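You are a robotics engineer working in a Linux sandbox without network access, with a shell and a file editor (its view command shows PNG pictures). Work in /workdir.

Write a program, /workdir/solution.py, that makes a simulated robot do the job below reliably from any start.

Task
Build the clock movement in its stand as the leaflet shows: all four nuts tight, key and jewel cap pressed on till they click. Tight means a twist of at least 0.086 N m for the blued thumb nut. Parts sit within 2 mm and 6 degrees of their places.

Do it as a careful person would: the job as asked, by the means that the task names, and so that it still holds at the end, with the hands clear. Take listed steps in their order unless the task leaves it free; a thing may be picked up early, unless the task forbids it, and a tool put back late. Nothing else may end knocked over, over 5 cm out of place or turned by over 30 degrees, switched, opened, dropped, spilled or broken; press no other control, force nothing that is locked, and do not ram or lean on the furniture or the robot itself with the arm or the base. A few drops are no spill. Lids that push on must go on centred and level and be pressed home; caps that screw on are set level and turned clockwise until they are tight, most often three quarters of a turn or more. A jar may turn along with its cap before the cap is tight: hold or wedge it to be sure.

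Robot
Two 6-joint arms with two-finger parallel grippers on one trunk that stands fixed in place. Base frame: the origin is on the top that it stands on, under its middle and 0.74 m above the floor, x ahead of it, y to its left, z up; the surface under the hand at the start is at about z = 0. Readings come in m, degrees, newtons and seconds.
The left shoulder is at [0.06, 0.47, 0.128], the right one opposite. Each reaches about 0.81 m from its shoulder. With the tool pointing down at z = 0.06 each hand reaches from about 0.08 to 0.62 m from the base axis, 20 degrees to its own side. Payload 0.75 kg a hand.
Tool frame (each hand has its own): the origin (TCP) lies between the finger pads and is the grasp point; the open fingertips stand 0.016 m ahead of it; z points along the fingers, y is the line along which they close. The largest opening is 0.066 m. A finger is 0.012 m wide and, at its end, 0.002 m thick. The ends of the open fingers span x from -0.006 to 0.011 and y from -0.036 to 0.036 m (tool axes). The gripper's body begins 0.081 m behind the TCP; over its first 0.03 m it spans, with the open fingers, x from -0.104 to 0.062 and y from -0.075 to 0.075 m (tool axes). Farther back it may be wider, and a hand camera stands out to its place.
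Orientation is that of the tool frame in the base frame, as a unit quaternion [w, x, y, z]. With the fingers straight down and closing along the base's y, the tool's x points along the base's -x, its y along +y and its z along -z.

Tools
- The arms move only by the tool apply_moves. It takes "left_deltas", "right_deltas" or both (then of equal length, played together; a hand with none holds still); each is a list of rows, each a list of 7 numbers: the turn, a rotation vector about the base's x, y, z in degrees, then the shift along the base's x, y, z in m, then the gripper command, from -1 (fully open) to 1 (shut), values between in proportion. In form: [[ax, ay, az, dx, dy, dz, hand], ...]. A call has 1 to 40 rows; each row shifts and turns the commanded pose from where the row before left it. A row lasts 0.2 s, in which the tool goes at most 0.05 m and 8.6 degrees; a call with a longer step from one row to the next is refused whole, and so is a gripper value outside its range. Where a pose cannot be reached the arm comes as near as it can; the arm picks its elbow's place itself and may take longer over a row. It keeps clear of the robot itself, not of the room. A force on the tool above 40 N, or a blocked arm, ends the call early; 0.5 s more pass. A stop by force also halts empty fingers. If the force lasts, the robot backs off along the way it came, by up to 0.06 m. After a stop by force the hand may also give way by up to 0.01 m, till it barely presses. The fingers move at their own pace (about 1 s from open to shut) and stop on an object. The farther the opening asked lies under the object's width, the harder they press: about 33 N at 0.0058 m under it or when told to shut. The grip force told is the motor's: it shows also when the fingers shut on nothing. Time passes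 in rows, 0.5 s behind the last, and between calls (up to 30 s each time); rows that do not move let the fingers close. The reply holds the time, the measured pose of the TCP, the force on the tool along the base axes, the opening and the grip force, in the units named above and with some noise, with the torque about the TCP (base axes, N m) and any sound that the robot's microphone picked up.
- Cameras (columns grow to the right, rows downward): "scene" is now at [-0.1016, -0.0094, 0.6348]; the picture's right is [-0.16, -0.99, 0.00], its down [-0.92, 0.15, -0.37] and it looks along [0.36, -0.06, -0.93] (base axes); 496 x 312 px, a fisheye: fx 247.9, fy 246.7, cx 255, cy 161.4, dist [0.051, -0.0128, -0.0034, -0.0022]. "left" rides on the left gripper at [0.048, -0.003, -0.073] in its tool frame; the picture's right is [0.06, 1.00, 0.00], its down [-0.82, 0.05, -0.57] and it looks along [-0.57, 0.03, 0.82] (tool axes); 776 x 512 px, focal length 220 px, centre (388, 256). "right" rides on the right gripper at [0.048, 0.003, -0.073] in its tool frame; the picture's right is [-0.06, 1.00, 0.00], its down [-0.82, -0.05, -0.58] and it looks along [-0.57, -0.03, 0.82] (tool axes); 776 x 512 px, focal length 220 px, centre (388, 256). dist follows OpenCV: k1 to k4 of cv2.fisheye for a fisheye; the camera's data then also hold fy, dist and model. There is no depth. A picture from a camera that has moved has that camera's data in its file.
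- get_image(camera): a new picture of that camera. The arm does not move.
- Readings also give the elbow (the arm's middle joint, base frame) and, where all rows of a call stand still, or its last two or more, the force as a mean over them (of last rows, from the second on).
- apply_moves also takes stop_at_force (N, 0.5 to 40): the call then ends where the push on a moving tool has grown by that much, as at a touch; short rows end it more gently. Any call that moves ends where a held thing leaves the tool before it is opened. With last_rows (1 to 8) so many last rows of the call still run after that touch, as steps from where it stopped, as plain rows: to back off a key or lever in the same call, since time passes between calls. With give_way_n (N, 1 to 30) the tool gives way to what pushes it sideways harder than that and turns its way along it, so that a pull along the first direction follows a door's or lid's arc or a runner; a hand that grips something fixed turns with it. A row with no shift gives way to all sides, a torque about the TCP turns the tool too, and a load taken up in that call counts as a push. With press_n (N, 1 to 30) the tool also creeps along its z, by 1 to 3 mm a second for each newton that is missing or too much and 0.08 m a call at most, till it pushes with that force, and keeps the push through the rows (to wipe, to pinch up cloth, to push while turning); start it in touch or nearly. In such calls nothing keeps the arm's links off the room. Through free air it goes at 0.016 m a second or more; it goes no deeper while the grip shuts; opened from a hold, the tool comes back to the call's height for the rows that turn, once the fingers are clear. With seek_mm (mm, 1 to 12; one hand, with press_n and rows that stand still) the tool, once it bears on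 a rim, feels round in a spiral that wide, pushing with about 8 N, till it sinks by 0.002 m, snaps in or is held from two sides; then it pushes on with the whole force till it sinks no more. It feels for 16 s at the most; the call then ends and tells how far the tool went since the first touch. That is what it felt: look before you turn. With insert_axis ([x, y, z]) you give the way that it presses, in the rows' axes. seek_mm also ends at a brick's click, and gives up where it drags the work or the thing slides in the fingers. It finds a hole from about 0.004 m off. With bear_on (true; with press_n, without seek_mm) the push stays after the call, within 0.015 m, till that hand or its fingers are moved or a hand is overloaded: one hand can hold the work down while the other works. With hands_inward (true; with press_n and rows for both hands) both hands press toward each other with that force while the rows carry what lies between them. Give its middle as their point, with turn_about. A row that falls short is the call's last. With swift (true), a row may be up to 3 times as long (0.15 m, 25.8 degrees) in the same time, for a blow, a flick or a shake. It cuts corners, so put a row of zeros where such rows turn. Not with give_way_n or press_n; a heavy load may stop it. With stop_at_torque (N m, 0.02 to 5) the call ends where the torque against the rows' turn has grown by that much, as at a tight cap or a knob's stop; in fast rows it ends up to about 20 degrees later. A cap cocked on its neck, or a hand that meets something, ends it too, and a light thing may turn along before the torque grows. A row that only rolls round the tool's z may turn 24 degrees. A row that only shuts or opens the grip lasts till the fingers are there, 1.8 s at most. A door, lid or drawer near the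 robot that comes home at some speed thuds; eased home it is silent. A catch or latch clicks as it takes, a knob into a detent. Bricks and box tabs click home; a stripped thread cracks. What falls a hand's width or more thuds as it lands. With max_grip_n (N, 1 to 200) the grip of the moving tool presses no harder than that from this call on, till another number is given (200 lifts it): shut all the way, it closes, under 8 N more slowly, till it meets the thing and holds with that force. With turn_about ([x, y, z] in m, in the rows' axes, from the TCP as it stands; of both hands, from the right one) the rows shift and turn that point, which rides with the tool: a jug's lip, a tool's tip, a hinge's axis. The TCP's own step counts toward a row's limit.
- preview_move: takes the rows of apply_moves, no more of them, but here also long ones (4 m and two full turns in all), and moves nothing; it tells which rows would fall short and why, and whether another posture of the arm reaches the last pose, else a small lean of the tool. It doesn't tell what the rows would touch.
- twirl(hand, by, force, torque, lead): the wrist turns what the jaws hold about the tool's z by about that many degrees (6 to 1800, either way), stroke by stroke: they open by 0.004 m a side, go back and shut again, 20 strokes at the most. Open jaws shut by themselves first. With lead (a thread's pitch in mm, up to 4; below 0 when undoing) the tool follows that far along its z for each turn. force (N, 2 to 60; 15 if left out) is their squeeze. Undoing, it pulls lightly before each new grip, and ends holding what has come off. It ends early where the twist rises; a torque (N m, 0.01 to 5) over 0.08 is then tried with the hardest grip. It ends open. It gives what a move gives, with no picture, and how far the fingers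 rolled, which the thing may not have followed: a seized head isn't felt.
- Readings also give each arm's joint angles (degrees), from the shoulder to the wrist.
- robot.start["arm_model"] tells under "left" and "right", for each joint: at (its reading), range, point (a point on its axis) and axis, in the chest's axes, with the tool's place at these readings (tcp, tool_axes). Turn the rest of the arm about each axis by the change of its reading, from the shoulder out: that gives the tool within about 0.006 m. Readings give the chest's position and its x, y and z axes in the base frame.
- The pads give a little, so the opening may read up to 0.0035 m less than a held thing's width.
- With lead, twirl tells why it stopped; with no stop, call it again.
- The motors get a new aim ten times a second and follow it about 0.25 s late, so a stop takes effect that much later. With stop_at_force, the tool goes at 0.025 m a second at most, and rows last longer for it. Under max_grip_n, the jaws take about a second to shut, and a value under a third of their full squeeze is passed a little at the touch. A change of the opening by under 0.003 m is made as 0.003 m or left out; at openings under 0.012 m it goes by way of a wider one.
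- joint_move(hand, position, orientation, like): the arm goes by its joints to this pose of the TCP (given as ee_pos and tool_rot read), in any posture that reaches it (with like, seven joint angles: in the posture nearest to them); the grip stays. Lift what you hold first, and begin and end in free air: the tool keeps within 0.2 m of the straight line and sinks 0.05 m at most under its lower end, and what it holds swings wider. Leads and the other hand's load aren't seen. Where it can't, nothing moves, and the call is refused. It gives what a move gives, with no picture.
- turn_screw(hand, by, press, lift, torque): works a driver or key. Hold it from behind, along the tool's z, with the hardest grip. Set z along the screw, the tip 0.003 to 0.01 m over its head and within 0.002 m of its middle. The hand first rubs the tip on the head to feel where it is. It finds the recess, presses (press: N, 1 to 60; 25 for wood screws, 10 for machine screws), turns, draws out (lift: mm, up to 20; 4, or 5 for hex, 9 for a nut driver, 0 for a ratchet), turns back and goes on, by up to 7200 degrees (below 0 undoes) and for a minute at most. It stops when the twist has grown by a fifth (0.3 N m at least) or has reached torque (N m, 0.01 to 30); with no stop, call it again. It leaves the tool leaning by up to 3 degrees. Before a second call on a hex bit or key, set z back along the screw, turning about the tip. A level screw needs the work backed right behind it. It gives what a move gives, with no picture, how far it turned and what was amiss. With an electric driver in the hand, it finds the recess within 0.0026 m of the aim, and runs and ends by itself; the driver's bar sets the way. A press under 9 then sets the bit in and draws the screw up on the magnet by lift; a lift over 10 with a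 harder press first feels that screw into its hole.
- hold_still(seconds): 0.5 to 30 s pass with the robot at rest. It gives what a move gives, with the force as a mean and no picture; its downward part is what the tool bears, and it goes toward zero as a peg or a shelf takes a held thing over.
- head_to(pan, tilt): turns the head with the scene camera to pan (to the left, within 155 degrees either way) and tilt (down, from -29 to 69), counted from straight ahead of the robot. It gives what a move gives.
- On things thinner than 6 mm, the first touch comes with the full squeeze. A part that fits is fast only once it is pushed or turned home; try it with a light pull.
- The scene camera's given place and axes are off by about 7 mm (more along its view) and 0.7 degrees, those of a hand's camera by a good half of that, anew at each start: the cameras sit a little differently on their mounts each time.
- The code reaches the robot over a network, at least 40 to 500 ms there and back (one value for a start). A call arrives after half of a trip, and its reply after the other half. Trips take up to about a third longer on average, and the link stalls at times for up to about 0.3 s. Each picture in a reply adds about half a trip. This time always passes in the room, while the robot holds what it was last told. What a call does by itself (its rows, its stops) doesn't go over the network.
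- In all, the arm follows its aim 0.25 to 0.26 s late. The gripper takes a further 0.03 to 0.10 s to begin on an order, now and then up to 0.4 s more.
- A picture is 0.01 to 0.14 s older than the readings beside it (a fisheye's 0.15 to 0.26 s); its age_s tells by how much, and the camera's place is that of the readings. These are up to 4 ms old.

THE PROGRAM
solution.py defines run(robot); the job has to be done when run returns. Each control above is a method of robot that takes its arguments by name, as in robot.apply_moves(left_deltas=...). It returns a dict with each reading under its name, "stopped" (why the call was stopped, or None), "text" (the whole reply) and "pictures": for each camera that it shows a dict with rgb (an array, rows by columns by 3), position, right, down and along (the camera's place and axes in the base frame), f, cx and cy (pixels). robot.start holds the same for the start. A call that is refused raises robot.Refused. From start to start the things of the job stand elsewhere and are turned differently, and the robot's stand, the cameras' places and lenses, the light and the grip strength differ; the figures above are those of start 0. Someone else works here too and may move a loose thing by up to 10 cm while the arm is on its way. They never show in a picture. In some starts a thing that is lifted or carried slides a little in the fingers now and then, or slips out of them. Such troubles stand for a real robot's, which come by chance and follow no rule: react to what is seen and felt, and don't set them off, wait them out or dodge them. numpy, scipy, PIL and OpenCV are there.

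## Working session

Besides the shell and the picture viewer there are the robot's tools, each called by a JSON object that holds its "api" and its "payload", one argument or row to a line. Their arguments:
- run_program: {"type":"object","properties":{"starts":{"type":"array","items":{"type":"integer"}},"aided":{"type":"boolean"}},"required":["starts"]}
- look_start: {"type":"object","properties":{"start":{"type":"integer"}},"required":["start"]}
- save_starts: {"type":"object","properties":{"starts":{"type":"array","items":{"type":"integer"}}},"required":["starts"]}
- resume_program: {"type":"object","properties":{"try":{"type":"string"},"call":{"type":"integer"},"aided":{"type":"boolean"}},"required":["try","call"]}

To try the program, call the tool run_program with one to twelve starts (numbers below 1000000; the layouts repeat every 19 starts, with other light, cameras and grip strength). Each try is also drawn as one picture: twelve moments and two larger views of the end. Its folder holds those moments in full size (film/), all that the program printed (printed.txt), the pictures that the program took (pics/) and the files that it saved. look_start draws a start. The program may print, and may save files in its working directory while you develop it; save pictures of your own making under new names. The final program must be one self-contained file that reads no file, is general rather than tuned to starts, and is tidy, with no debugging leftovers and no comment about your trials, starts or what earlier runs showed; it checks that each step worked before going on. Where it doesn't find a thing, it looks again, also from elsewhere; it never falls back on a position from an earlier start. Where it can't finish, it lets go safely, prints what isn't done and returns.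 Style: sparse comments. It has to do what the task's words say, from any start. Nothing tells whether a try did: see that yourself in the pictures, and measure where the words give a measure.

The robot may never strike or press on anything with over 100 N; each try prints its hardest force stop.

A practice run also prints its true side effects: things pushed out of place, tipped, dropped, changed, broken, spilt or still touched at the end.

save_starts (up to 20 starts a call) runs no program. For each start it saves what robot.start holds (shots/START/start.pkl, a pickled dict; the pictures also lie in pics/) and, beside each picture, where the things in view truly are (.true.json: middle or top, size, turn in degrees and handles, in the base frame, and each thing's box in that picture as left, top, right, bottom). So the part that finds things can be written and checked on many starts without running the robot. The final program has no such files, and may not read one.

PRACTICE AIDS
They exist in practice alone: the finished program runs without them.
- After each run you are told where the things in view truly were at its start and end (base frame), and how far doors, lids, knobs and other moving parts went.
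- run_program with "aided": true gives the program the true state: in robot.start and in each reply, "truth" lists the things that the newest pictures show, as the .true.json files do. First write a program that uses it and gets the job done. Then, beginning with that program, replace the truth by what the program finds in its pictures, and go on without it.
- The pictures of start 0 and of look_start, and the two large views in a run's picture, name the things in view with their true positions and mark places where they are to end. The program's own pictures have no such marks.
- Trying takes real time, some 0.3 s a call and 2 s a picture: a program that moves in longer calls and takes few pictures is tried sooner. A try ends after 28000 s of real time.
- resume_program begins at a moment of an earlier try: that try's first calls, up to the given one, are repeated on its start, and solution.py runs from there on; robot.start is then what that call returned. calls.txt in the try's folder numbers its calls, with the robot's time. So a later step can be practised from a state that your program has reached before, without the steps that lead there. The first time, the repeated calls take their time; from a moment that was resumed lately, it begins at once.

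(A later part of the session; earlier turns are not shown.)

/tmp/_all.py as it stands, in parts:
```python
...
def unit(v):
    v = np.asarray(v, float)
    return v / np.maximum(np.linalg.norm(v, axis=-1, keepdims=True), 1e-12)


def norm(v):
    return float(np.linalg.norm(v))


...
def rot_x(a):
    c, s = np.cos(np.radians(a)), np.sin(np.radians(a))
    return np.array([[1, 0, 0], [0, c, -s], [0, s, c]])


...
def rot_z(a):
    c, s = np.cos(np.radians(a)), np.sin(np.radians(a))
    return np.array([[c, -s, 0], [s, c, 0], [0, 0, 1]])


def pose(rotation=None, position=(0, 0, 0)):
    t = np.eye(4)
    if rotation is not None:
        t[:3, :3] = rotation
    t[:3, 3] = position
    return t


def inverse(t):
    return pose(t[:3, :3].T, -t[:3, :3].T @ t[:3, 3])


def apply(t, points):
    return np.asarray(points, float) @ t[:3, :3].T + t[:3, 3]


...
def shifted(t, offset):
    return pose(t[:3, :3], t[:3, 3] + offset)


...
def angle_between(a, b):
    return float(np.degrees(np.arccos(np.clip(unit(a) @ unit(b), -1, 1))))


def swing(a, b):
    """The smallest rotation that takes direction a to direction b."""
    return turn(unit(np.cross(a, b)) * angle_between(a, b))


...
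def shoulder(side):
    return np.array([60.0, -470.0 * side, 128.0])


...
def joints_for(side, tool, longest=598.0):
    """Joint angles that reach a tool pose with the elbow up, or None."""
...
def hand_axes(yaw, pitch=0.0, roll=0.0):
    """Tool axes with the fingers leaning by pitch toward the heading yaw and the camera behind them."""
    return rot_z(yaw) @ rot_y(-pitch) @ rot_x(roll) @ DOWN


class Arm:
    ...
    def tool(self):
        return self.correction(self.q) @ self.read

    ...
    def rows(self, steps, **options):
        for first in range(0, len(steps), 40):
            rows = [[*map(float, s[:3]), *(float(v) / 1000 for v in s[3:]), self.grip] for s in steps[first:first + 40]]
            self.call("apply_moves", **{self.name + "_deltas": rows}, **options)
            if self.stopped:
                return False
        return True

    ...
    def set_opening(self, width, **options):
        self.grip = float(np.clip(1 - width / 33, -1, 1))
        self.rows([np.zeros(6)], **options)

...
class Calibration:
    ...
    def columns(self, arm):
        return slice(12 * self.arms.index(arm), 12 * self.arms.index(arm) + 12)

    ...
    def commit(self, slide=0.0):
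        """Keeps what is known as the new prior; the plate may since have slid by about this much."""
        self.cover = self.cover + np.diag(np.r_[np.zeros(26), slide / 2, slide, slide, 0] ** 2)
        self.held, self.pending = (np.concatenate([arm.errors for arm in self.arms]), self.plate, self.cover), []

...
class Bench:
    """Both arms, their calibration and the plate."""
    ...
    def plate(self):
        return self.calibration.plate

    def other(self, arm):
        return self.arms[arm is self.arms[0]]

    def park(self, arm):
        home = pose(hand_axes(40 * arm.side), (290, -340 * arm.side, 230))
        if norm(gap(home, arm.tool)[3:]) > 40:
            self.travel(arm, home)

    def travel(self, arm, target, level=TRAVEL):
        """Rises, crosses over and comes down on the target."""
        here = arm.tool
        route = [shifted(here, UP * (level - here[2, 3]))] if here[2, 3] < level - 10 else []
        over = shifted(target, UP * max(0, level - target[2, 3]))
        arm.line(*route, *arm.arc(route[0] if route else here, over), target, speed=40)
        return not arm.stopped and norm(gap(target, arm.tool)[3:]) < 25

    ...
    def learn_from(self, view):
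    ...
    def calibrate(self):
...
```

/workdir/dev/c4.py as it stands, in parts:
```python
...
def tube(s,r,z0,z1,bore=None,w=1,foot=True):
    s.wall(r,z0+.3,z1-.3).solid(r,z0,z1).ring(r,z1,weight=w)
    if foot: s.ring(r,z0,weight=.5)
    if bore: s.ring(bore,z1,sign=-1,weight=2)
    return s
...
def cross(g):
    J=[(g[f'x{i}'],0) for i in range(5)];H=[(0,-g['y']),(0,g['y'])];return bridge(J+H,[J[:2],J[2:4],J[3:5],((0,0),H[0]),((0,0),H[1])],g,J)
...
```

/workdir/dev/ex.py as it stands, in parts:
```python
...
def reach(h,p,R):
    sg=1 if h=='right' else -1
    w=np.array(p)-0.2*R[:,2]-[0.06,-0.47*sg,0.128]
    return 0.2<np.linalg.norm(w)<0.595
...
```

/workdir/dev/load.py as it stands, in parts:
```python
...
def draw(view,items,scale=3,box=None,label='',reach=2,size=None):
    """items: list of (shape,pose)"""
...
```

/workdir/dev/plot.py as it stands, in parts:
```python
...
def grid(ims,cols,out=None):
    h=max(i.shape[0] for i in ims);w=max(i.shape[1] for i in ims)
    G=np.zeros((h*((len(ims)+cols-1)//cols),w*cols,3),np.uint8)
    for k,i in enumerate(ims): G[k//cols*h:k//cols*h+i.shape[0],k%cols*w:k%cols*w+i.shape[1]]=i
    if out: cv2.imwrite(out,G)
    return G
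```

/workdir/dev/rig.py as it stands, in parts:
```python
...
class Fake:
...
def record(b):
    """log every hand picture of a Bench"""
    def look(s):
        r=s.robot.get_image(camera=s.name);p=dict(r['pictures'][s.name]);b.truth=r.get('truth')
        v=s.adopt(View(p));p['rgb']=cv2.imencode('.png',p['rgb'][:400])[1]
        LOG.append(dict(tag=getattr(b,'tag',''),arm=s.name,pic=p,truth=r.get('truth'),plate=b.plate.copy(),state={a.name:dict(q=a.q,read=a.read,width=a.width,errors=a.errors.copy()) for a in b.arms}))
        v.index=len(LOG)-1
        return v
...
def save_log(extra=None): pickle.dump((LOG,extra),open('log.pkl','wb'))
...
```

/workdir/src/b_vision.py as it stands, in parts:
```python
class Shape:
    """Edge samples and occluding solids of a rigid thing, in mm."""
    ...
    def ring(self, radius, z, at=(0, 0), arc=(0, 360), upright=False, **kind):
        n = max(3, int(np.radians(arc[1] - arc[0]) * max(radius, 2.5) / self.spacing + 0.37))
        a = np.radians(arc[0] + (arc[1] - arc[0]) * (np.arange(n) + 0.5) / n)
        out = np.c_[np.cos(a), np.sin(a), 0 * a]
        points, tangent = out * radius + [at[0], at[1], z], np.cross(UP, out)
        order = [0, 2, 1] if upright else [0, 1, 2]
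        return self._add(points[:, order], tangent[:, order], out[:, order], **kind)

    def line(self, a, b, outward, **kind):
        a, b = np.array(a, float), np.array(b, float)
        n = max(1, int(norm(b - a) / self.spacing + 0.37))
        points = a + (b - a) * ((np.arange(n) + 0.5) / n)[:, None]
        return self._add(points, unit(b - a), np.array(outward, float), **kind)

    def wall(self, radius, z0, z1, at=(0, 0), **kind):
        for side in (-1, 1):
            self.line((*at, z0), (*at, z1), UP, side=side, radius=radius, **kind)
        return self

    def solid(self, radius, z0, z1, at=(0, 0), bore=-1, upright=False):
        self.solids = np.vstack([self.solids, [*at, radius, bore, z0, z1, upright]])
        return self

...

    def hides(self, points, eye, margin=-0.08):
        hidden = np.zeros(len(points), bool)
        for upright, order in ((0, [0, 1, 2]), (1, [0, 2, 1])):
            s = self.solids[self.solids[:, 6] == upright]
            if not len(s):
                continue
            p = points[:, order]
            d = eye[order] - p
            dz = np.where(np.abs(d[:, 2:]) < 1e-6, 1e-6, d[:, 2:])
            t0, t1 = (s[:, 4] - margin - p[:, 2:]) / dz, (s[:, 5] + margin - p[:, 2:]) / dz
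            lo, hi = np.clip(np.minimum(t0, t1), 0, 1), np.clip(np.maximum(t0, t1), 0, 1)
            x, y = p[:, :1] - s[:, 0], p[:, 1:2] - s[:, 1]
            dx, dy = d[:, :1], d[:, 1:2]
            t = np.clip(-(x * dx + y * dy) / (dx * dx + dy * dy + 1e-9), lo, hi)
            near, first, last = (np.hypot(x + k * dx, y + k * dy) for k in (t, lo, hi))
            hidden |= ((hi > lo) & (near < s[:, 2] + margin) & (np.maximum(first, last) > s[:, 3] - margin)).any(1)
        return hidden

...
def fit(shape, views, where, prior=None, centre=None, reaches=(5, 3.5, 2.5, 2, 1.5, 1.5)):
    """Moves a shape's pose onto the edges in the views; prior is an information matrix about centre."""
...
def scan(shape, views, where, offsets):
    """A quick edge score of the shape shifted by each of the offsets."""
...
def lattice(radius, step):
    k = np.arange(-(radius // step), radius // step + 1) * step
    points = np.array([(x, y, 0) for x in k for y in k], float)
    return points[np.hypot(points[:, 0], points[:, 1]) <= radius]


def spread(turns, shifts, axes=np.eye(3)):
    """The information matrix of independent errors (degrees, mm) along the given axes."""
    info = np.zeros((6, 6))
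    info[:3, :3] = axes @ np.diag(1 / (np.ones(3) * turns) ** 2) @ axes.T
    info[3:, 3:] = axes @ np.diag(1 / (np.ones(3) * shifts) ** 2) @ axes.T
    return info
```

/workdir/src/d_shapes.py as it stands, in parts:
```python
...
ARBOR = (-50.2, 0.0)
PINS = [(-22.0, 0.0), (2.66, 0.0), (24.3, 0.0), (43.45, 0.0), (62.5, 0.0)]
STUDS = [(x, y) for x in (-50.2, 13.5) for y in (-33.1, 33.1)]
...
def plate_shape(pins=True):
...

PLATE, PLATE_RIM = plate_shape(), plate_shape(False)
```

View /workdir/v/a.png

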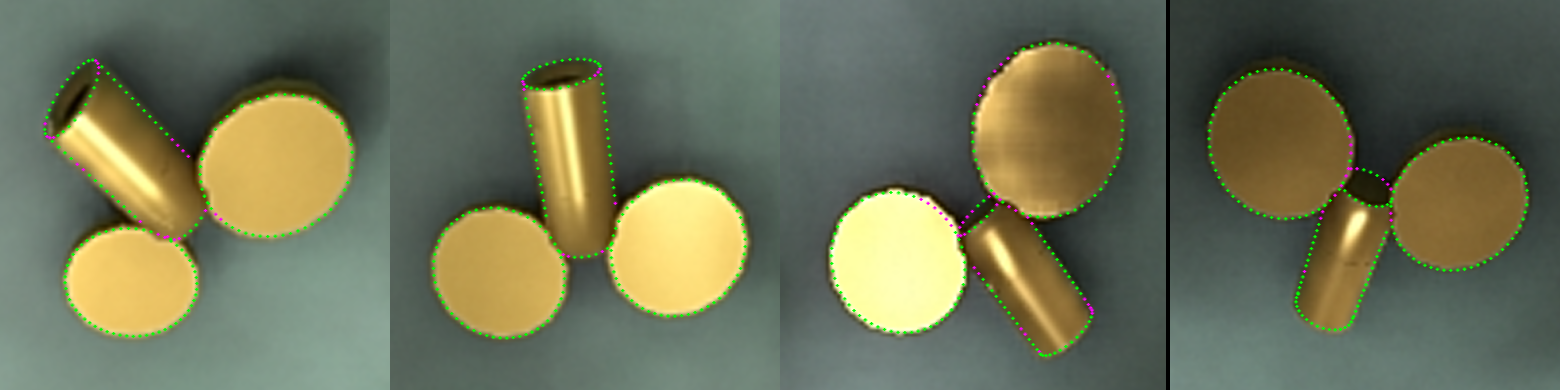

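```bash
cd /workdir; python - <<'E'
s=open('src/d_shapes.py').read()
s=s[:s.index("PLATE, PLATE_RIM")]+'''def tube(shape, radius, z0, z1, bore=0.0, foot=0.5):
    shape.wall(radius, z0 + 0.3, z1 - 0.3).solid(radius, z0, z1).ring(radius, z1)
    if foot:
        shape.ring(radius, z0, weight=foot)
    if bore:
        shape.ring(bore, z1, sign=-1, weight=2, face=UP)
    return shape


def barrel_shape():
    shape = tube(tube(Shape(1.5), 4.97, 16.1, 20, 2.6), 20.8, 3.4, 16.1)
    return shape.ring(23.4, 3.4, weight=0.4).solid(23.4, 0.8, 3.4)


def wheel_shape(level, outer, inner):
    shape = tube(Shape(1.0), 3.55, level + 1, 37, 1.41, foot=0).ring(outer, level, weight=0.4)
    shape.ring(inner, level, face=UP).ring(inner, level - 2, face=-UP).solid(outer, level - 2, level, bore=inner)
    shape.ring(5.66, level, weight=0.5).solid(5.4, level - 2, level)
    return shape.wall(4.4, 1, level - 4, weight=0.7).solid(4.4, 0, level - 2).ring(4.4, 0, weight=0.3)


def anchor_shape():
    shape = Shape(0.8).wall(3.87, 0.3, 36.7, weight=0.5).ring(3.87, 0, weight=0.5).ring(3.87, 37)
    shape.solid(3.87, 0, 37).ring(1.48, 37, sign=-1, weight=2)
    for k in (-1, 1):
        knees = np.array([(-0.05, 3.8 * k), (-4.97, 11.78 * k), (-12.98, 14.08 * k)])
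        for a, b in zip(knees, knees[1:]):
            bar(shape, a, b, 1.49, 29.9, 32, 0.8)
    return shape


def bar(shape, a, b, half, z0, z1, trim):
    a, b = np.array(a, float), np.array(b, float)
    along = np.r_[unit(b - a), 0]
    for out in (np.cross(UP, along), np.cross(along, UP)):
        for z, weight in ((z1, 1), (z0, 0.5)):
            shape.line(np.r_[a, z] + out * half + along * trim, np.r_[b, z] + out * half - along * trim, out, weight=weight)
    for t in np.linspace(0, 1, int(norm(b - a) / half * 1.2) + 2):
        shape.solid(half, z0, z1, a + (b - a) * t)


def pillar_shape():
    shape = Shape(1.0).wall(4.75, 5, 15).wall(4.75, 23, 33).wall(5.55, 18, 20).solid(4.75, 0, 35)
    shape.ring(5.45, 37.5).wall(5.45, 35, 37.5).solid(5.45, 35, 37.5, bore=3.6).ring(3.43, 38, sign=-1, weight=1.5, face=UP)
    return shape.ring(5.45, 0.5).wall(5.45, 0.5, 3).solid(5.45, 0.5, 3).ring(3.43, 0, sign=-1, weight=1.5, face=-UP)


def bridge_shape(plain, jewelled, bars):
    shape = Shape(1.2)
    for at in plain + jewelled:
        shape.ring(6.8, 5, at).ring(6.8, 0, at, weight=0.5).solid(6.8, 0, 5, at)
        if at in plain:
            shape.ring(2.85, 5, at, weight=1.5)
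        else:
            shape.ring(3.7, 5, at, weight=1.5).ring(1.94, 5, at, sign=-1)
    for a, b in bars:
        bar(shape, a, b, 4.85, 0, 4.6, 6)
    return shape


def nut_shape():
    shape = tube(Shape(1.0), 9, 3.9, 11, 2.77, foot=0.4).solid(6, 0, 3.9)
    return shape.ring(2.77, 0, sign=-1, weight=2, face=-UP)


def ratchet_shape():
    return tube(Shape(1.0), 6.44, 3.6, 8, 2.64).ring(14.5, 3.6).ring(14.5, 0.7).solid(14.5, 0.7, 3.6)


def balance_shape():
    shape = tube(Shape(1.0), 4.24, 6, 9, 1.52, foot=0).solid(4.24, 0, 9).solid(16.04, 3, 6.1, bore=13.2)
    return shape.ring(16.04, 6.1).ring(13.2, 6.1).ring(16.04, 3, weight=0.6)


def cap_shape():
    return tube(Shape(0.8), 5.5, 0, 7.66, foot=0.6).ring(2.73, 8, weight=1.5)


def key_shape():
    shape = Shape(1.0).wall(4.74, 0.3, 16).solid(4.74, 0, 16).ring(4.74, 0).ring(3.87, 20.1, weight=0.7).solid(3.87, 0, 20.1)
    for at in ((-12.65, 22.2), (12.65, 22.2)):
        shape.solid(9.25, -1.8, 1.8, at, upright=True)
        for k in (-1, 1):
            shape.ring(9.25, 1.8 * k, at, upright=True, face=(0, k, 0))
    return shape


class Kind:
    """A kind of part: its shape, where the fingertips take it, and its seats as (x, y, z, top of the pin)."""

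    def __init__(self, name, shape, grips, seats, period=0, headings=None):
        self.name, self.shape, self.grips, self.seats, self.period = name, shape, grips, seats, period
        self.headings = headings or range(0, 360, 15)
        self.cloud = shape.cloud()
        self.height = self.cloud[:, 2].max()
        self.middle = np.array([0, 0, self.height / 2])
        self.radius = np.hypot(*self.cloud[:, :2].T).max()


def wheel_kind(name, pin, level, outer, inner, tips):
    return Kind(name, wheel_shape(level, outer, inner), [((0, 0, tips), 7)], [(*PINS[pin], 0, 43.1)])


PLATE, PLATE_RIM = plate_shape(), plate_shape(False)
ENDS, JEWELS = [(0, -33.1), (0, 33.1)], [(x - 13.5, 0) for x, _ in PINS]
SPOKES = [((0, 0), end) for end in ENDS]
BAR_GRIPS = [((0, y, 1.5), 9.7) for y in (-17, 17)]
BARREL = Kind("spring barrel", barrel_shape(), [((0, 0, 8.5), 41.6)], [(*ARBOR, 0, 62)])
LARGE = wheel_kind("large wheel", 0, 19.55, 20.05, 17.16, 28)
MEDIUM = wheel_kind("medium wheel", 1, 23.6, 17, 14.16, 29.5)
SMALL = wheel_kind("small wheel", 2, 27.65, 14.5, 11.63, 32)
ESCAPE = wheel_kind("escape wheel", 3, 31.65, 10.35, 8.07, 34.3)
ANCHOR = Kind("pallet anchor", anchor_shape(), [((0, 0, 34.3), 7.7)], [(*PINS[4], 0, 57.7)], 360)
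PILLAR = Kind("pillar", pillar_shape(), [((0, 0, 28), 10)], [(*at, 0, 53) for at in STUDS])
CROSS = Kind("cross bridge", bridge_shape(ENDS, JEWELS, SPOKES + [JEWELS[:2], JEWELS[2:4], JEWELS[3:]]), BAR_GRIPS,
             [(13.5, 0, 38, 57.7)], 360, (90, 270))
STRAIGHT = Kind("straight bridge", bridge_shape(ENDS + [(0, 0)], [], SPOKES), BAR_GRIPS, [(*ARBOR, 38, 62)], 180, (90, 270))
NUT = Kind("thumb nut", nut_shape(), [((0, 0, 6), 18.5)], [(*at, 43, 53) for at in STUDS])
BALANCE = Kind("balance wheel", balance_shape(), [((0, 0, 3.5), 32)], [(*PINS[4], 43, 57.7)])
RATCHET = Kind("ratchet wheel", ratchet_shape(), [((0, 0, 5.4), 12.9)], [(*ARBOR, 43, 62)])
CAP = Kind("jewel cap", cap_shape(), [((0, 0, 3.5), 11.5)], [(*PINS[4], 52, 57.7)])
KEY = Kind("winding key", key_shape(), [((0, 0, 7.5), 9.5)], [(*ARBOR, 51, 62)], 180, (90, 270))
ORDER = [BARREL, LARGE, MEDIUM, SMALL, ESCAPE, ANCHOR, PILLAR, CROSS, STRAIGHT, NUT, BALANCE, RATCHET, CAP, KEY]
'''
open('src/d_shapes.py','w').write(s)
s=open('src/b_vision.py').read()
s=s.replace('''    def hides(''','''    def cloud(self):
        """Points all over the solids' surfaces, about a millimetre apart."""
        parts = []
        for x, y, radius, _, z0, z1, upright in self.solids:
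            n = int(2 * np.pi * radius) + 1
            rim = np.c_[np.cos(np.arange(n) * 2 * np.pi / n), np.sin(np.arange(n) * 2 * np.pi / n), np.zeros(n)] * radius
            layers = [lattice(radius, 1.0) + UP * z for z in (z0, z1)] + [rim + UP * z for z in np.linspace(z0, z1, int(z1 - z0) + 2)]
            parts.append((np.vstack(layers) + [x, y, 0])[:, [0, 2, 1] if upright else [0, 1, 2]])
        return np.vstack(parts)

    def hides(''')
open('src/b_vision.py','w').write(s)
E
cat > src/f_plan.py <<'E'
TIP = np.array([2.9, 0.0, 15.3])
MAP_ORIGIN, MAP_SIZE = np.array([-150, -700]), np.array([950, 1400])


def cells(points):
    at = np.clip(points[..., :2] - MAP_ORIGIN + 0.5, 0, MAP_SIZE - 1).astype(int)
    return at[..., 0], at[..., 1]


def stamp(heights, points):
    np.maximum.at(heights, cells(points), points[:, 2])
    return heights


def widened(heights, margin):
    return cv2.dilate(heights, cv2.getStructuringElement(cv2.MORPH_ELLIPSE, (2 * margin + 1,) * 2))


def box_points(low, high, step):
    axes = [np.linspace(a, b, int((b - a) / step) + 2) for a, b in zip(low, high)]
    points = np.array(list(itertools.product(*axes)))
    return points[((points == low) | (points == high)).any(1)]


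@functools.lru_cache(None)
def finger_points(width):
    slices = [box_points((-1.6 - 0.3 * back, 0.1 * back, 15.3 - back),
                         (7.6 + 0.22 * back, min(1.7 + 0.44 * back, 28), 15.3 - back), 3 + back / 6)
              for back in (0, 2, 4, 7, 10, 14, 18, 24, 30, 38, 46, 56, 70)]
    one = np.unique(np.vstack(slices), axis=0) + [0, width / 2, 0]
    return np.vstack([one, one * [1, -1, 1]])


BODY = np.vstack([box_points(*corners, 14) for corners in (
    ((-28, -75, -100), (28, 75, -81)), ((36, -14, -100), (62, 14, -73)), ((-104, -25, -150), (-40, 25, -85)),
    ((-35, -35, -220), (35, 35, -150)))])


class Part:
    """One loose or seated part."""

    def __init__(self, kind, where):
        self.kind, self.pose, self.seat = kind, where, None

    @property
    def middle(self):
        return apply(self.pose, self.kind.middle)

    @property
    def tilt(self):
        return angle_between(self.pose[:3, 2], UP)

    def cloud(self):
        return apply(self.pose, self.kind.cloud)


class Room:
    """Height maps that tell how freely the hand can come down to a pose."""

    def __init__(self, heights):
        self.maps = [widened(heights, margin) for margin in (1, 3, 6, 10)]

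    def crowding(self, tool, width):
        """0 where there is plenty of room, more where it is tight, None where the hand would touch."""
        fingers, body = apply(tool, finger_points(round(width))), apply(tool, BODY)
        at = cells(fingers)
        free = sum((fingers[:, 2] - heights[at]).min() > 0.8 for heights in self.maps)
        above = (body[:, 2] - self.maps[3][cells(body)]).min()
        if not free or above < 4:
            return None
        return (0, 4, 1.2, 0.3, 0)[free] + 2 * max(0, 1 - above / 15)


class Grasp:
    """A way to hold a kind of part: the tool's pose in the part's frame."""

    def __init__(self, point, width, yaw, pitch):
        axes = hand_axes(yaw, pitch)
        self.tool, self.width, self.pitch = pose(axes, point - axes @ TIP), width, pitch


def strain(arm, tool, rise=0.0):
    """How awkward a pose and the way up from it are for the arm; None if out of reach."""
    cost = 0.0
    for where in (tool, shifted(tool, UP * rise)):
        q = joints_for(arm.side, where, 590)
        if q is None or q[4] < 15:
            return None
        span = norm(where[:3, 3] - 200 * where[:3, 2] - shoulder(arm.side))
        cost = max(cost, max(0, span - 540) / 40 + max(0, 35 - q[4]) / 10 + (q[3] / 70) ** 2 + (q[5] / 170) ** 4)
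    return cost
E
cat > dev/phys.py <<'E'
from rig import *
NAMES={'spring barrel':BARREL,'large clock wheel':LARGE,'medium clock wheel':MEDIUM,'small clock wheel':SMALL,'escape wheel':ESCAPE,'pallet anchor':ANCHOR,'brass pillar':PILLAR,'cross bridge':CROSS,'straight bridge':STRAIGHT,'blued thumb nut':NUT,'balance wheel':BALANCE,'ratchet wheel':RATCHET,'jewel cap':CAP,'winding key':KEY}
def true_pose(t):
    k=NAMES[t['name']];c=np.array(t['centre'])*1000
    R=rot_z(t['yaw'])@rot_x(t['tilt'] if t['tilt']>3 else 0);mid=(k.cloud.min(0)+k.cloud.max(0))/2
    return pose(R,c-R@mid)
def true_parts(things): return [Part(NAMES[t['name']],true_pose(t)) for t in things if t['name'] in NAMES]
def true_ground(things):
    H=np.zeros(MAP_SIZE,np.float32)
    for t in things:
        c=np.array(t['centre'])*1000;s=np.array(t['size'])*500;T=pose(rot_z(t['yaw']),(c[0],c[1],0))
        if 'board' in t['name'] or 'rest' in t['name'] or 'leaflet' in t['name']:
            P=np.array([(x,y,0) for x in np.arange(-s[0],s[0],.7) for y in np.arange(-s[1],s[1],.7)])
            P[:,2]=8 if 'leaflet' not in t['name'] else 265*(1-np.abs(P[:,1])/s[1]);stamp(H,apply(T,P))
    for c,r,h in (((0,0),45,600),((60,470),105,150),((60,-470),105,150)): stamp(H,lattice(r,1.)+[*c,h])
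    return H
def calibrated(b,key):
    import os
    f=f'/workdir/dev/cal_{key}.pkl';C=b.calibration
    if os.path.exists(f):
        C.held=pickle.load(open(f,'rb'));C.plate=C.held[1];C.cover=C.held[2]
        for a in b.arms: a.errors=C.held[0][C.columns(a)].copy()
    else: b.calibrate();pickle.dump(C.held,open(f,'wb'))
SHOTS=[]
def shot(v,items,label='',size=390):
    SHOTS.append(draw(v,items,size=size,label=label))
def flush(name='shots'):
    for i in range(0,len(SHOTS),16): grid(SHOTS[i:i+16],4,f'{name}{i//16}.png')
def told(arm): return ' | '.join(l for l in arm.text.split('\n') if not l.startswith(('left','right','chest','head','time')))
E
cat > solution.py <<'E'
import sys; sys.path.insert(0,'/workdir/dev')
from phys import *
def settle(arm,T,tol=.4,tz=.8,n=8):
    for i in range(n):
        e=gap(T,arm.tool)
        if norm(e[3:5])<tol and abs(e[5])<tz and norm(e[:3])<.7: break
        if e[5]>tz: arm.rows([np.r_[e[:3]*.7,e[3:5]*.8,e[5]+14],STILL]+[np.array([0,0,0,0,0,-3.2])]*4+[STILL])
        else: arm.rows([e*[.6,.6,.6,.7,.7,.7],STILL,STILL])
    return i,gap(arm.tool,T)
def intool(v):
    w=copy.copy(v);w.pose=v.arm.lens;return w
def run(robot):
    b=Bench(robot);record(b);calibrated(b,6)
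    things=pickle.load(open('/workdir/runs/009_start6/log.pkl','rb'))[1];parts=true_parts(things);ground=true_ground(things)
    stamp(ground,apply(b.plate,np.vstack([PLATE.cloud(),box_points((-88,-50,0),(88,50,0),.7)])))
    try:
      for kind in (BARREL,LARGE,MEDIUM,SMALL,ESCAPE,ANCHOR):
        part=[p for p in parts if p.kind is kind][0];H=ground.copy()
        for p in parts:
            if p is not part: stamp(H,p.cloud())
        room=Room(H);x,y,z,top=kind.seats[0];seat=b.plate@pose(None,(x,y,z));best=[]
        for arm in b.arms:
          for pitch in (5,15,25):
            picks=[];puts=[]
            for yaw in kind.headings:
                g=Grasp(*kind.grips[0],yaw,pitch)
                for W,out,rise in((part.pose,picks,60),(seat,puts,70)):
                    T=W@g.tool;s=strain(arm,T,rise);c=room.crowding(T,g.width+10) if s is not None else None
                    out.append((1e3 if c is None else s+c+abs(pitch-10)/20,yaw,g))
            if kind.period: best+=[(a[0]+c[0],arm,a[2],c[2]) for a,c in zip(picks,puts)]
            else: a,c=min(picks,key=lambda k:k[0]),min(puts,key=lambda k:k[0]);best.append((a[0]+c[0],arm,a[2],c[2]))
        cost,arm,g,gp=min(best,key=lambda k:k[0]);print('\n',kind.name,arm.name,round(cost,1),g.pitch);b.park(b.other(arm))
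        T=part.pose@g.tool;up=kind.height-kind.grips[0][0][2]
        arm.grip=-1;b.travel(arm,shifted(T,UP*(up+35)));v1=b.look(arm)
        O=lattice(12,1);W=shifted(part.pose,O[scan(kind.shape,[v1],part.pose,O).argmax()]);pr=spread([.3,.3,3],[10,10,1])
        F=fit(kind.shape,[v1],W,pr);arm.line(shifted(F.pose@g.tool,UP*(up+8)),speed=8);v2=b.look(arm)
        F2=fit(kind.shape,[v1,v2],F.pose,pr,W);print(' look',round(F.score,2),round(F2.score,2),gap(F2.pose,F.pose),F2.pose[:3,3])
        T=F2.pose@g.tool;arm.set_opening(g.width+10);arm.line(shifted(T,UP*3),speed=4);print(' settle',*settle(arm,T,.7))
        arm.set_opening(0);v=b.look(arm);H0=inverse(arm.tool)@F2.pose;G=fit(kind.shape,[intool(v)],H0,spread(3,2));print(' shut',arm.width,round(G.score,2),gap(G.pose,H0),told(arm));shot(intool(v),[(kind.shape,G.pose)],'shut')
        arm.line(shifted(arm.tool,UP*45),speed=8);v=b.look(arm);G2=fit(kind.shape,[intool(v)],G.pose,spread(3,2));print(' lift',arm.width,round(G2.score,2),gap(G2.pose,G.pose),np.sqrt(np.diag(np.linalg.inv(G2.info))));shot(intool(v),[(kind.shape,G2.pose)],'lift')
        def goal(h,hold):
            S=b.plate@pose(None,(x,y,h));want=(S@gp.tool)[:3,:3]
            R=S[:3,:3] if kind.period else swing(want@hold[:3,2],S[:3,2])@want@hold[:3,:3]
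            return pose(R,S[:3,3])@inverse(hold)
        hold=G2.pose;b.travel(arm,goal(top+14,hold),175);b.calibration.commit(1)
        for h in (top+4,top+1.5):
            v=b.look(arm);old=b.plate;ok=b.learn_from(v);G=fit(kind.shape,[intool(v)],hold,spread(3,2));print(' hover',ok,gap(b.plate,old),round(G.score,2),gap(G.pose,hold));hold=G.pose
            print(' settle',*settle(arm,goal(h,hold),.35,1))
        shot(v,[(kind.shape,arm.tool@hold),(PLATE,b.plate)],'hover')
        rel=lambda:(inverse(b.plate)@arm.tool@hold)[:3,3]-[x,y,0]
        for k in range(3):
            arm.rows([np.array([0,0,0,0,0,-1.])]*3+[STILL]);print('  down',rel(),arm.force,told(arm))
        if rel()[2]>top-3:
            arm.rows([STILL]*2,press_n=6,seek_mm=2,insert_axis=[0,0,-1]);print('  seek',rel(),arm.force,told(arm))
        v=b.look(arm);G=fit(kind.shape,[intool(v)],hold,spread(3,2));print(' in',round(G.score,2),gap(G.pose,hold));shot(intool(v),[(kind.shape,G.pose)],'in')
        for k in range(8):
            d=min(rel()[2]-z,12)
            if d<1: break
            arm.rows([np.array([0,0,0,0,0,-d/4])]*4+[STILL]);print('  down',rel(),arm.force,told(arm))
        arm.set_opening(g.width+8);arm.line(shifted(arm.tool,UP*70),speed=8);arm.set_opening(66);v=b.look(arm)
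        G=fit(kind.shape,[v],b.plate@pose(None,(x,y,z)),spread([1,1,8],[1,1,3]));print(' seated',round(G.score,2),gap(inverse(b.plate)@G.pose,pose(None,(x,y,z))));part.pose=G.pose
    finally: save_log();flush()
E
```

```text
(no output)
```

{"api": "run_program", "payload": {
  "starts": [6]
}}

```text
start 6: the program ran to its end; ended at 601 s after 376 calls; force stops 2, the hardest at 48 N; side effects: none; picture: runs/010_start6/film.png
truly, at the start (base frame, m): spring barrel middle [0.13, 0.078, 0.01], turned 97.0 degrees; large clock wheel middle [0.189, 0.347, 0.019], turned -147.0 degrees; medium clock wheel middle [0.385, 0.195, 0.027], turned 103.0 degrees; small clock wheel middle [0.192, 0.188, 0.019], turned -75.0 degrees; escape wheel middle [0.437, 0.308, 0.019], turned -173.0 degrees; pallet anchor middle [0.451, 0.102, 0.019], turned 8.0 degrees; brass pillar middle [0.191, -0.201, 0.027], turned 103.0 degrees; brass pillar middle [0.516, -0.23, 0.019], turned -1.0 degrees; brass pillar middle [0.317, -0.135, 0.019], turned -55.0 degrees; brass pillar middle [0.404, -0.3, 0.019], turned 13.0 degrees; straight bridge middle [0.447, 0.036, 0.02], turned -95.0 degrees; cross bridge middle [0.438, -0.061, 0.021], turned -95.0 degrees; ratchet wheel middle [0.358, 0.011, 0.004], turned -97.0 degrees; balance wheel middle [0.477, 0.18, 0.005], turned 83.0 degrees; blued thumb nut middle [0.477, -0.168, 0.006], turned -55.0 degrees; blued thumb nut middle [0.23, -0.293, 0.014], turned -10.0 degrees
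truly, at the end (base frame, m): spring barrel middle [0.291, 0.05, 0.034], turned 121.0 degrees; large clock wheel middle [0.29, 0.022, 0.043], turned 48.0 degrees; medium clock wheel middle [0.291, -0.002, 0.043], turned 88.0 degrees; small clock wheel middle [0.29, -0.024, 0.043], turned -80.0 degrees; escape wheel middle [0.29, -0.043, 0.043], turned 127.0 degrees; pallet anchor middle [0.29, -0.058, 0.043], turned -90.0 degrees; brass pillar middle [0.191, -0.201, 0.027], turned 103.0 degrees; brass pillar middle [0.516, -0.23, 0.019], turned -1.0 degrees; brass pillar middle [0.317, -0.135, 0.019], turned -55.0 degrees; brass pillar middle [0.404, -0.3, 0.019], turned 13.0 degrees; straight bridge middle [0.447, 0.036, 0.02], turned -95.0 degrees; cross bridge middle [0.438, -0.061, 0.021], turned -95.0 degrees; ratchet wheel middle [0.358, 0.011, 0.004], turned -97.0 degrees; balance wheel middle [0.477, 0.18, 0.005], turned 83.0 degrees; blued thumb nut middle [0.477, -0.168, 0.006], turned -55.0 degrees; blued thumb nut middle [0.23, -0.293, 0.014], turned -10.0 degrees
1 -0.32 -0.03  0.64]
 shut 6.2 0.61 [-0.24  0.59  0.06 -0.27  0.4   0.88] stops so far: 2, the hardest at 48 N
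 lift 6.2 0.65 [ 0.09 -1.9  -0.01 -1.3  -0.1   0.55] [0.78 0.85 2.91 0.53 0.16 1.01]
 hover True [-0.    0.    0.1   0.05  0.01 -0.  ] 0.65 [-0.22 -0.47  0.06 -0.33  0.1   0.15]
 settle 7 [ 0.1  -0.11  0.07  0.27 -0.11 -0.58]
 hover True [-0.    0.   -0.07 -0.11 -0.06  0.  ] 0.62 [ 0.15  0.22 -0.04  0.12 -0.08 -0.02]
 settle 7 [ 0.03  0.14  0.11  0.14  0.11 -0.57]
  down [-0.27  0.25 41.84] [  4.1 -11.2   2.9] stops so far: 2, the hardest at 48 N
  down [-0.11  0.05 38.65] [  7.1 -12.7   2.6] stops so far: 2, the hardest at 48 N
  down [-0.16 -0.08 36.75] [  6.4 -12.4   2.5] stops so far: 2, the hardest at 48 N
 in 0.6 [-0.09  0.57  0.02  0.38  0.03 -0.16]
  down [-0.51 -0.07 26.89] [ 5.4 -9.   2.2] stops so far: 2, the hardest at 48 N
  down [-0.24  0.11 18.24] [ 3.2 -7.7  3.1] stops so far: 2, the hardest at 48 N
  down [ 0.27 -0.04 11.68] [ 0.4 -3.   5.1] stops so far: 2, the hardest at 48 N
  down [0.53 0.09 0.21] [ 2.7 -6.   7.5] stops so far: 2, the hardest at 48 N
 seated 0.67 [-0.16 -0.33  0.04  0.37 -0.1   0.66]

 pallet anchor left 2.5 15
 look 0.73 0.71 [-0.06  0.   -0.16 -0.14 -0.05  0.39] [453.82 101.25   0.14]
 settle 2 [ 0.32  0.05 -0.23 -0.18  0.66  0.04]
 shut 6.4 0.68 [ 0.9   1.03  0.08 -0.98 -0.53  1.75] stops so far: 2, the hardest at 48 N
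 lift 6.4 0.71 [-1.04  1.03 -0.3  -0.26  0.58  1.41] [0.36 1.01 0.51 0.47 0.17 0.89]
 hover True [-0.    0.   -0.11  0.03 -0.18  0.  ] 0.81 [-0.02  0.59 -0.13 -0.31  0.07  0.96]
 settle 7 [-0.18 -0.15  0.01 -0.06 -0.35 -0.04]
 hover True [-0.    0.   -0.01 -0.08 -0.04 -0.  ] 0.77 [ 0.06 -0.42  0.29 -0.08  0.12 -0.18]
 settle 7 [-0.13 -0.15 -0.04 -0.86 -0.85 -0.26]
  down [ 1.23 -0.37 56.87] [ 2.7 -4.4  4. ] stops so far: 2, the hardest at 48 N
  down [ 1.14 -0.2  54.46] [ 2.1 -3.5  4.4] stops so far: 2, the hardest at 48 N
  down [ 1.37 -0.04 52.58] [ 2.2 -3.3  3.5] stops so far: 2, the hardest at 48 N
 in 0.73 [-0.28 -0.37 -0.44  0.39  0.04 -1.01]
  down [ 1.16  0.12 41.41] [ 1.6 -3.3  4.6] stops so far: 2, the hardest at 48 N
  down [ 2.03  0.01 31.01] [ 1.9 -5.5  5.2] stops so far: 2, the hardest at 48 N
  down [ 2.14  0.05 20.03] [ 2.3 -3.3  4.8] stops so far: 2, the hardest at 48 N
  down [2.46 0.17 7.65] [ 1.2 -4.6  5.2] stops so far: 2, the hardest at 48 N
  down [ 2.57 -0.12  0.31] [ 2.6 -6.1  3.6] stops so far: 2, the hardest at 48 N
 seated 0.6 [-0.11  0.04 -0.02  0.53  0.44 -0.92]
```

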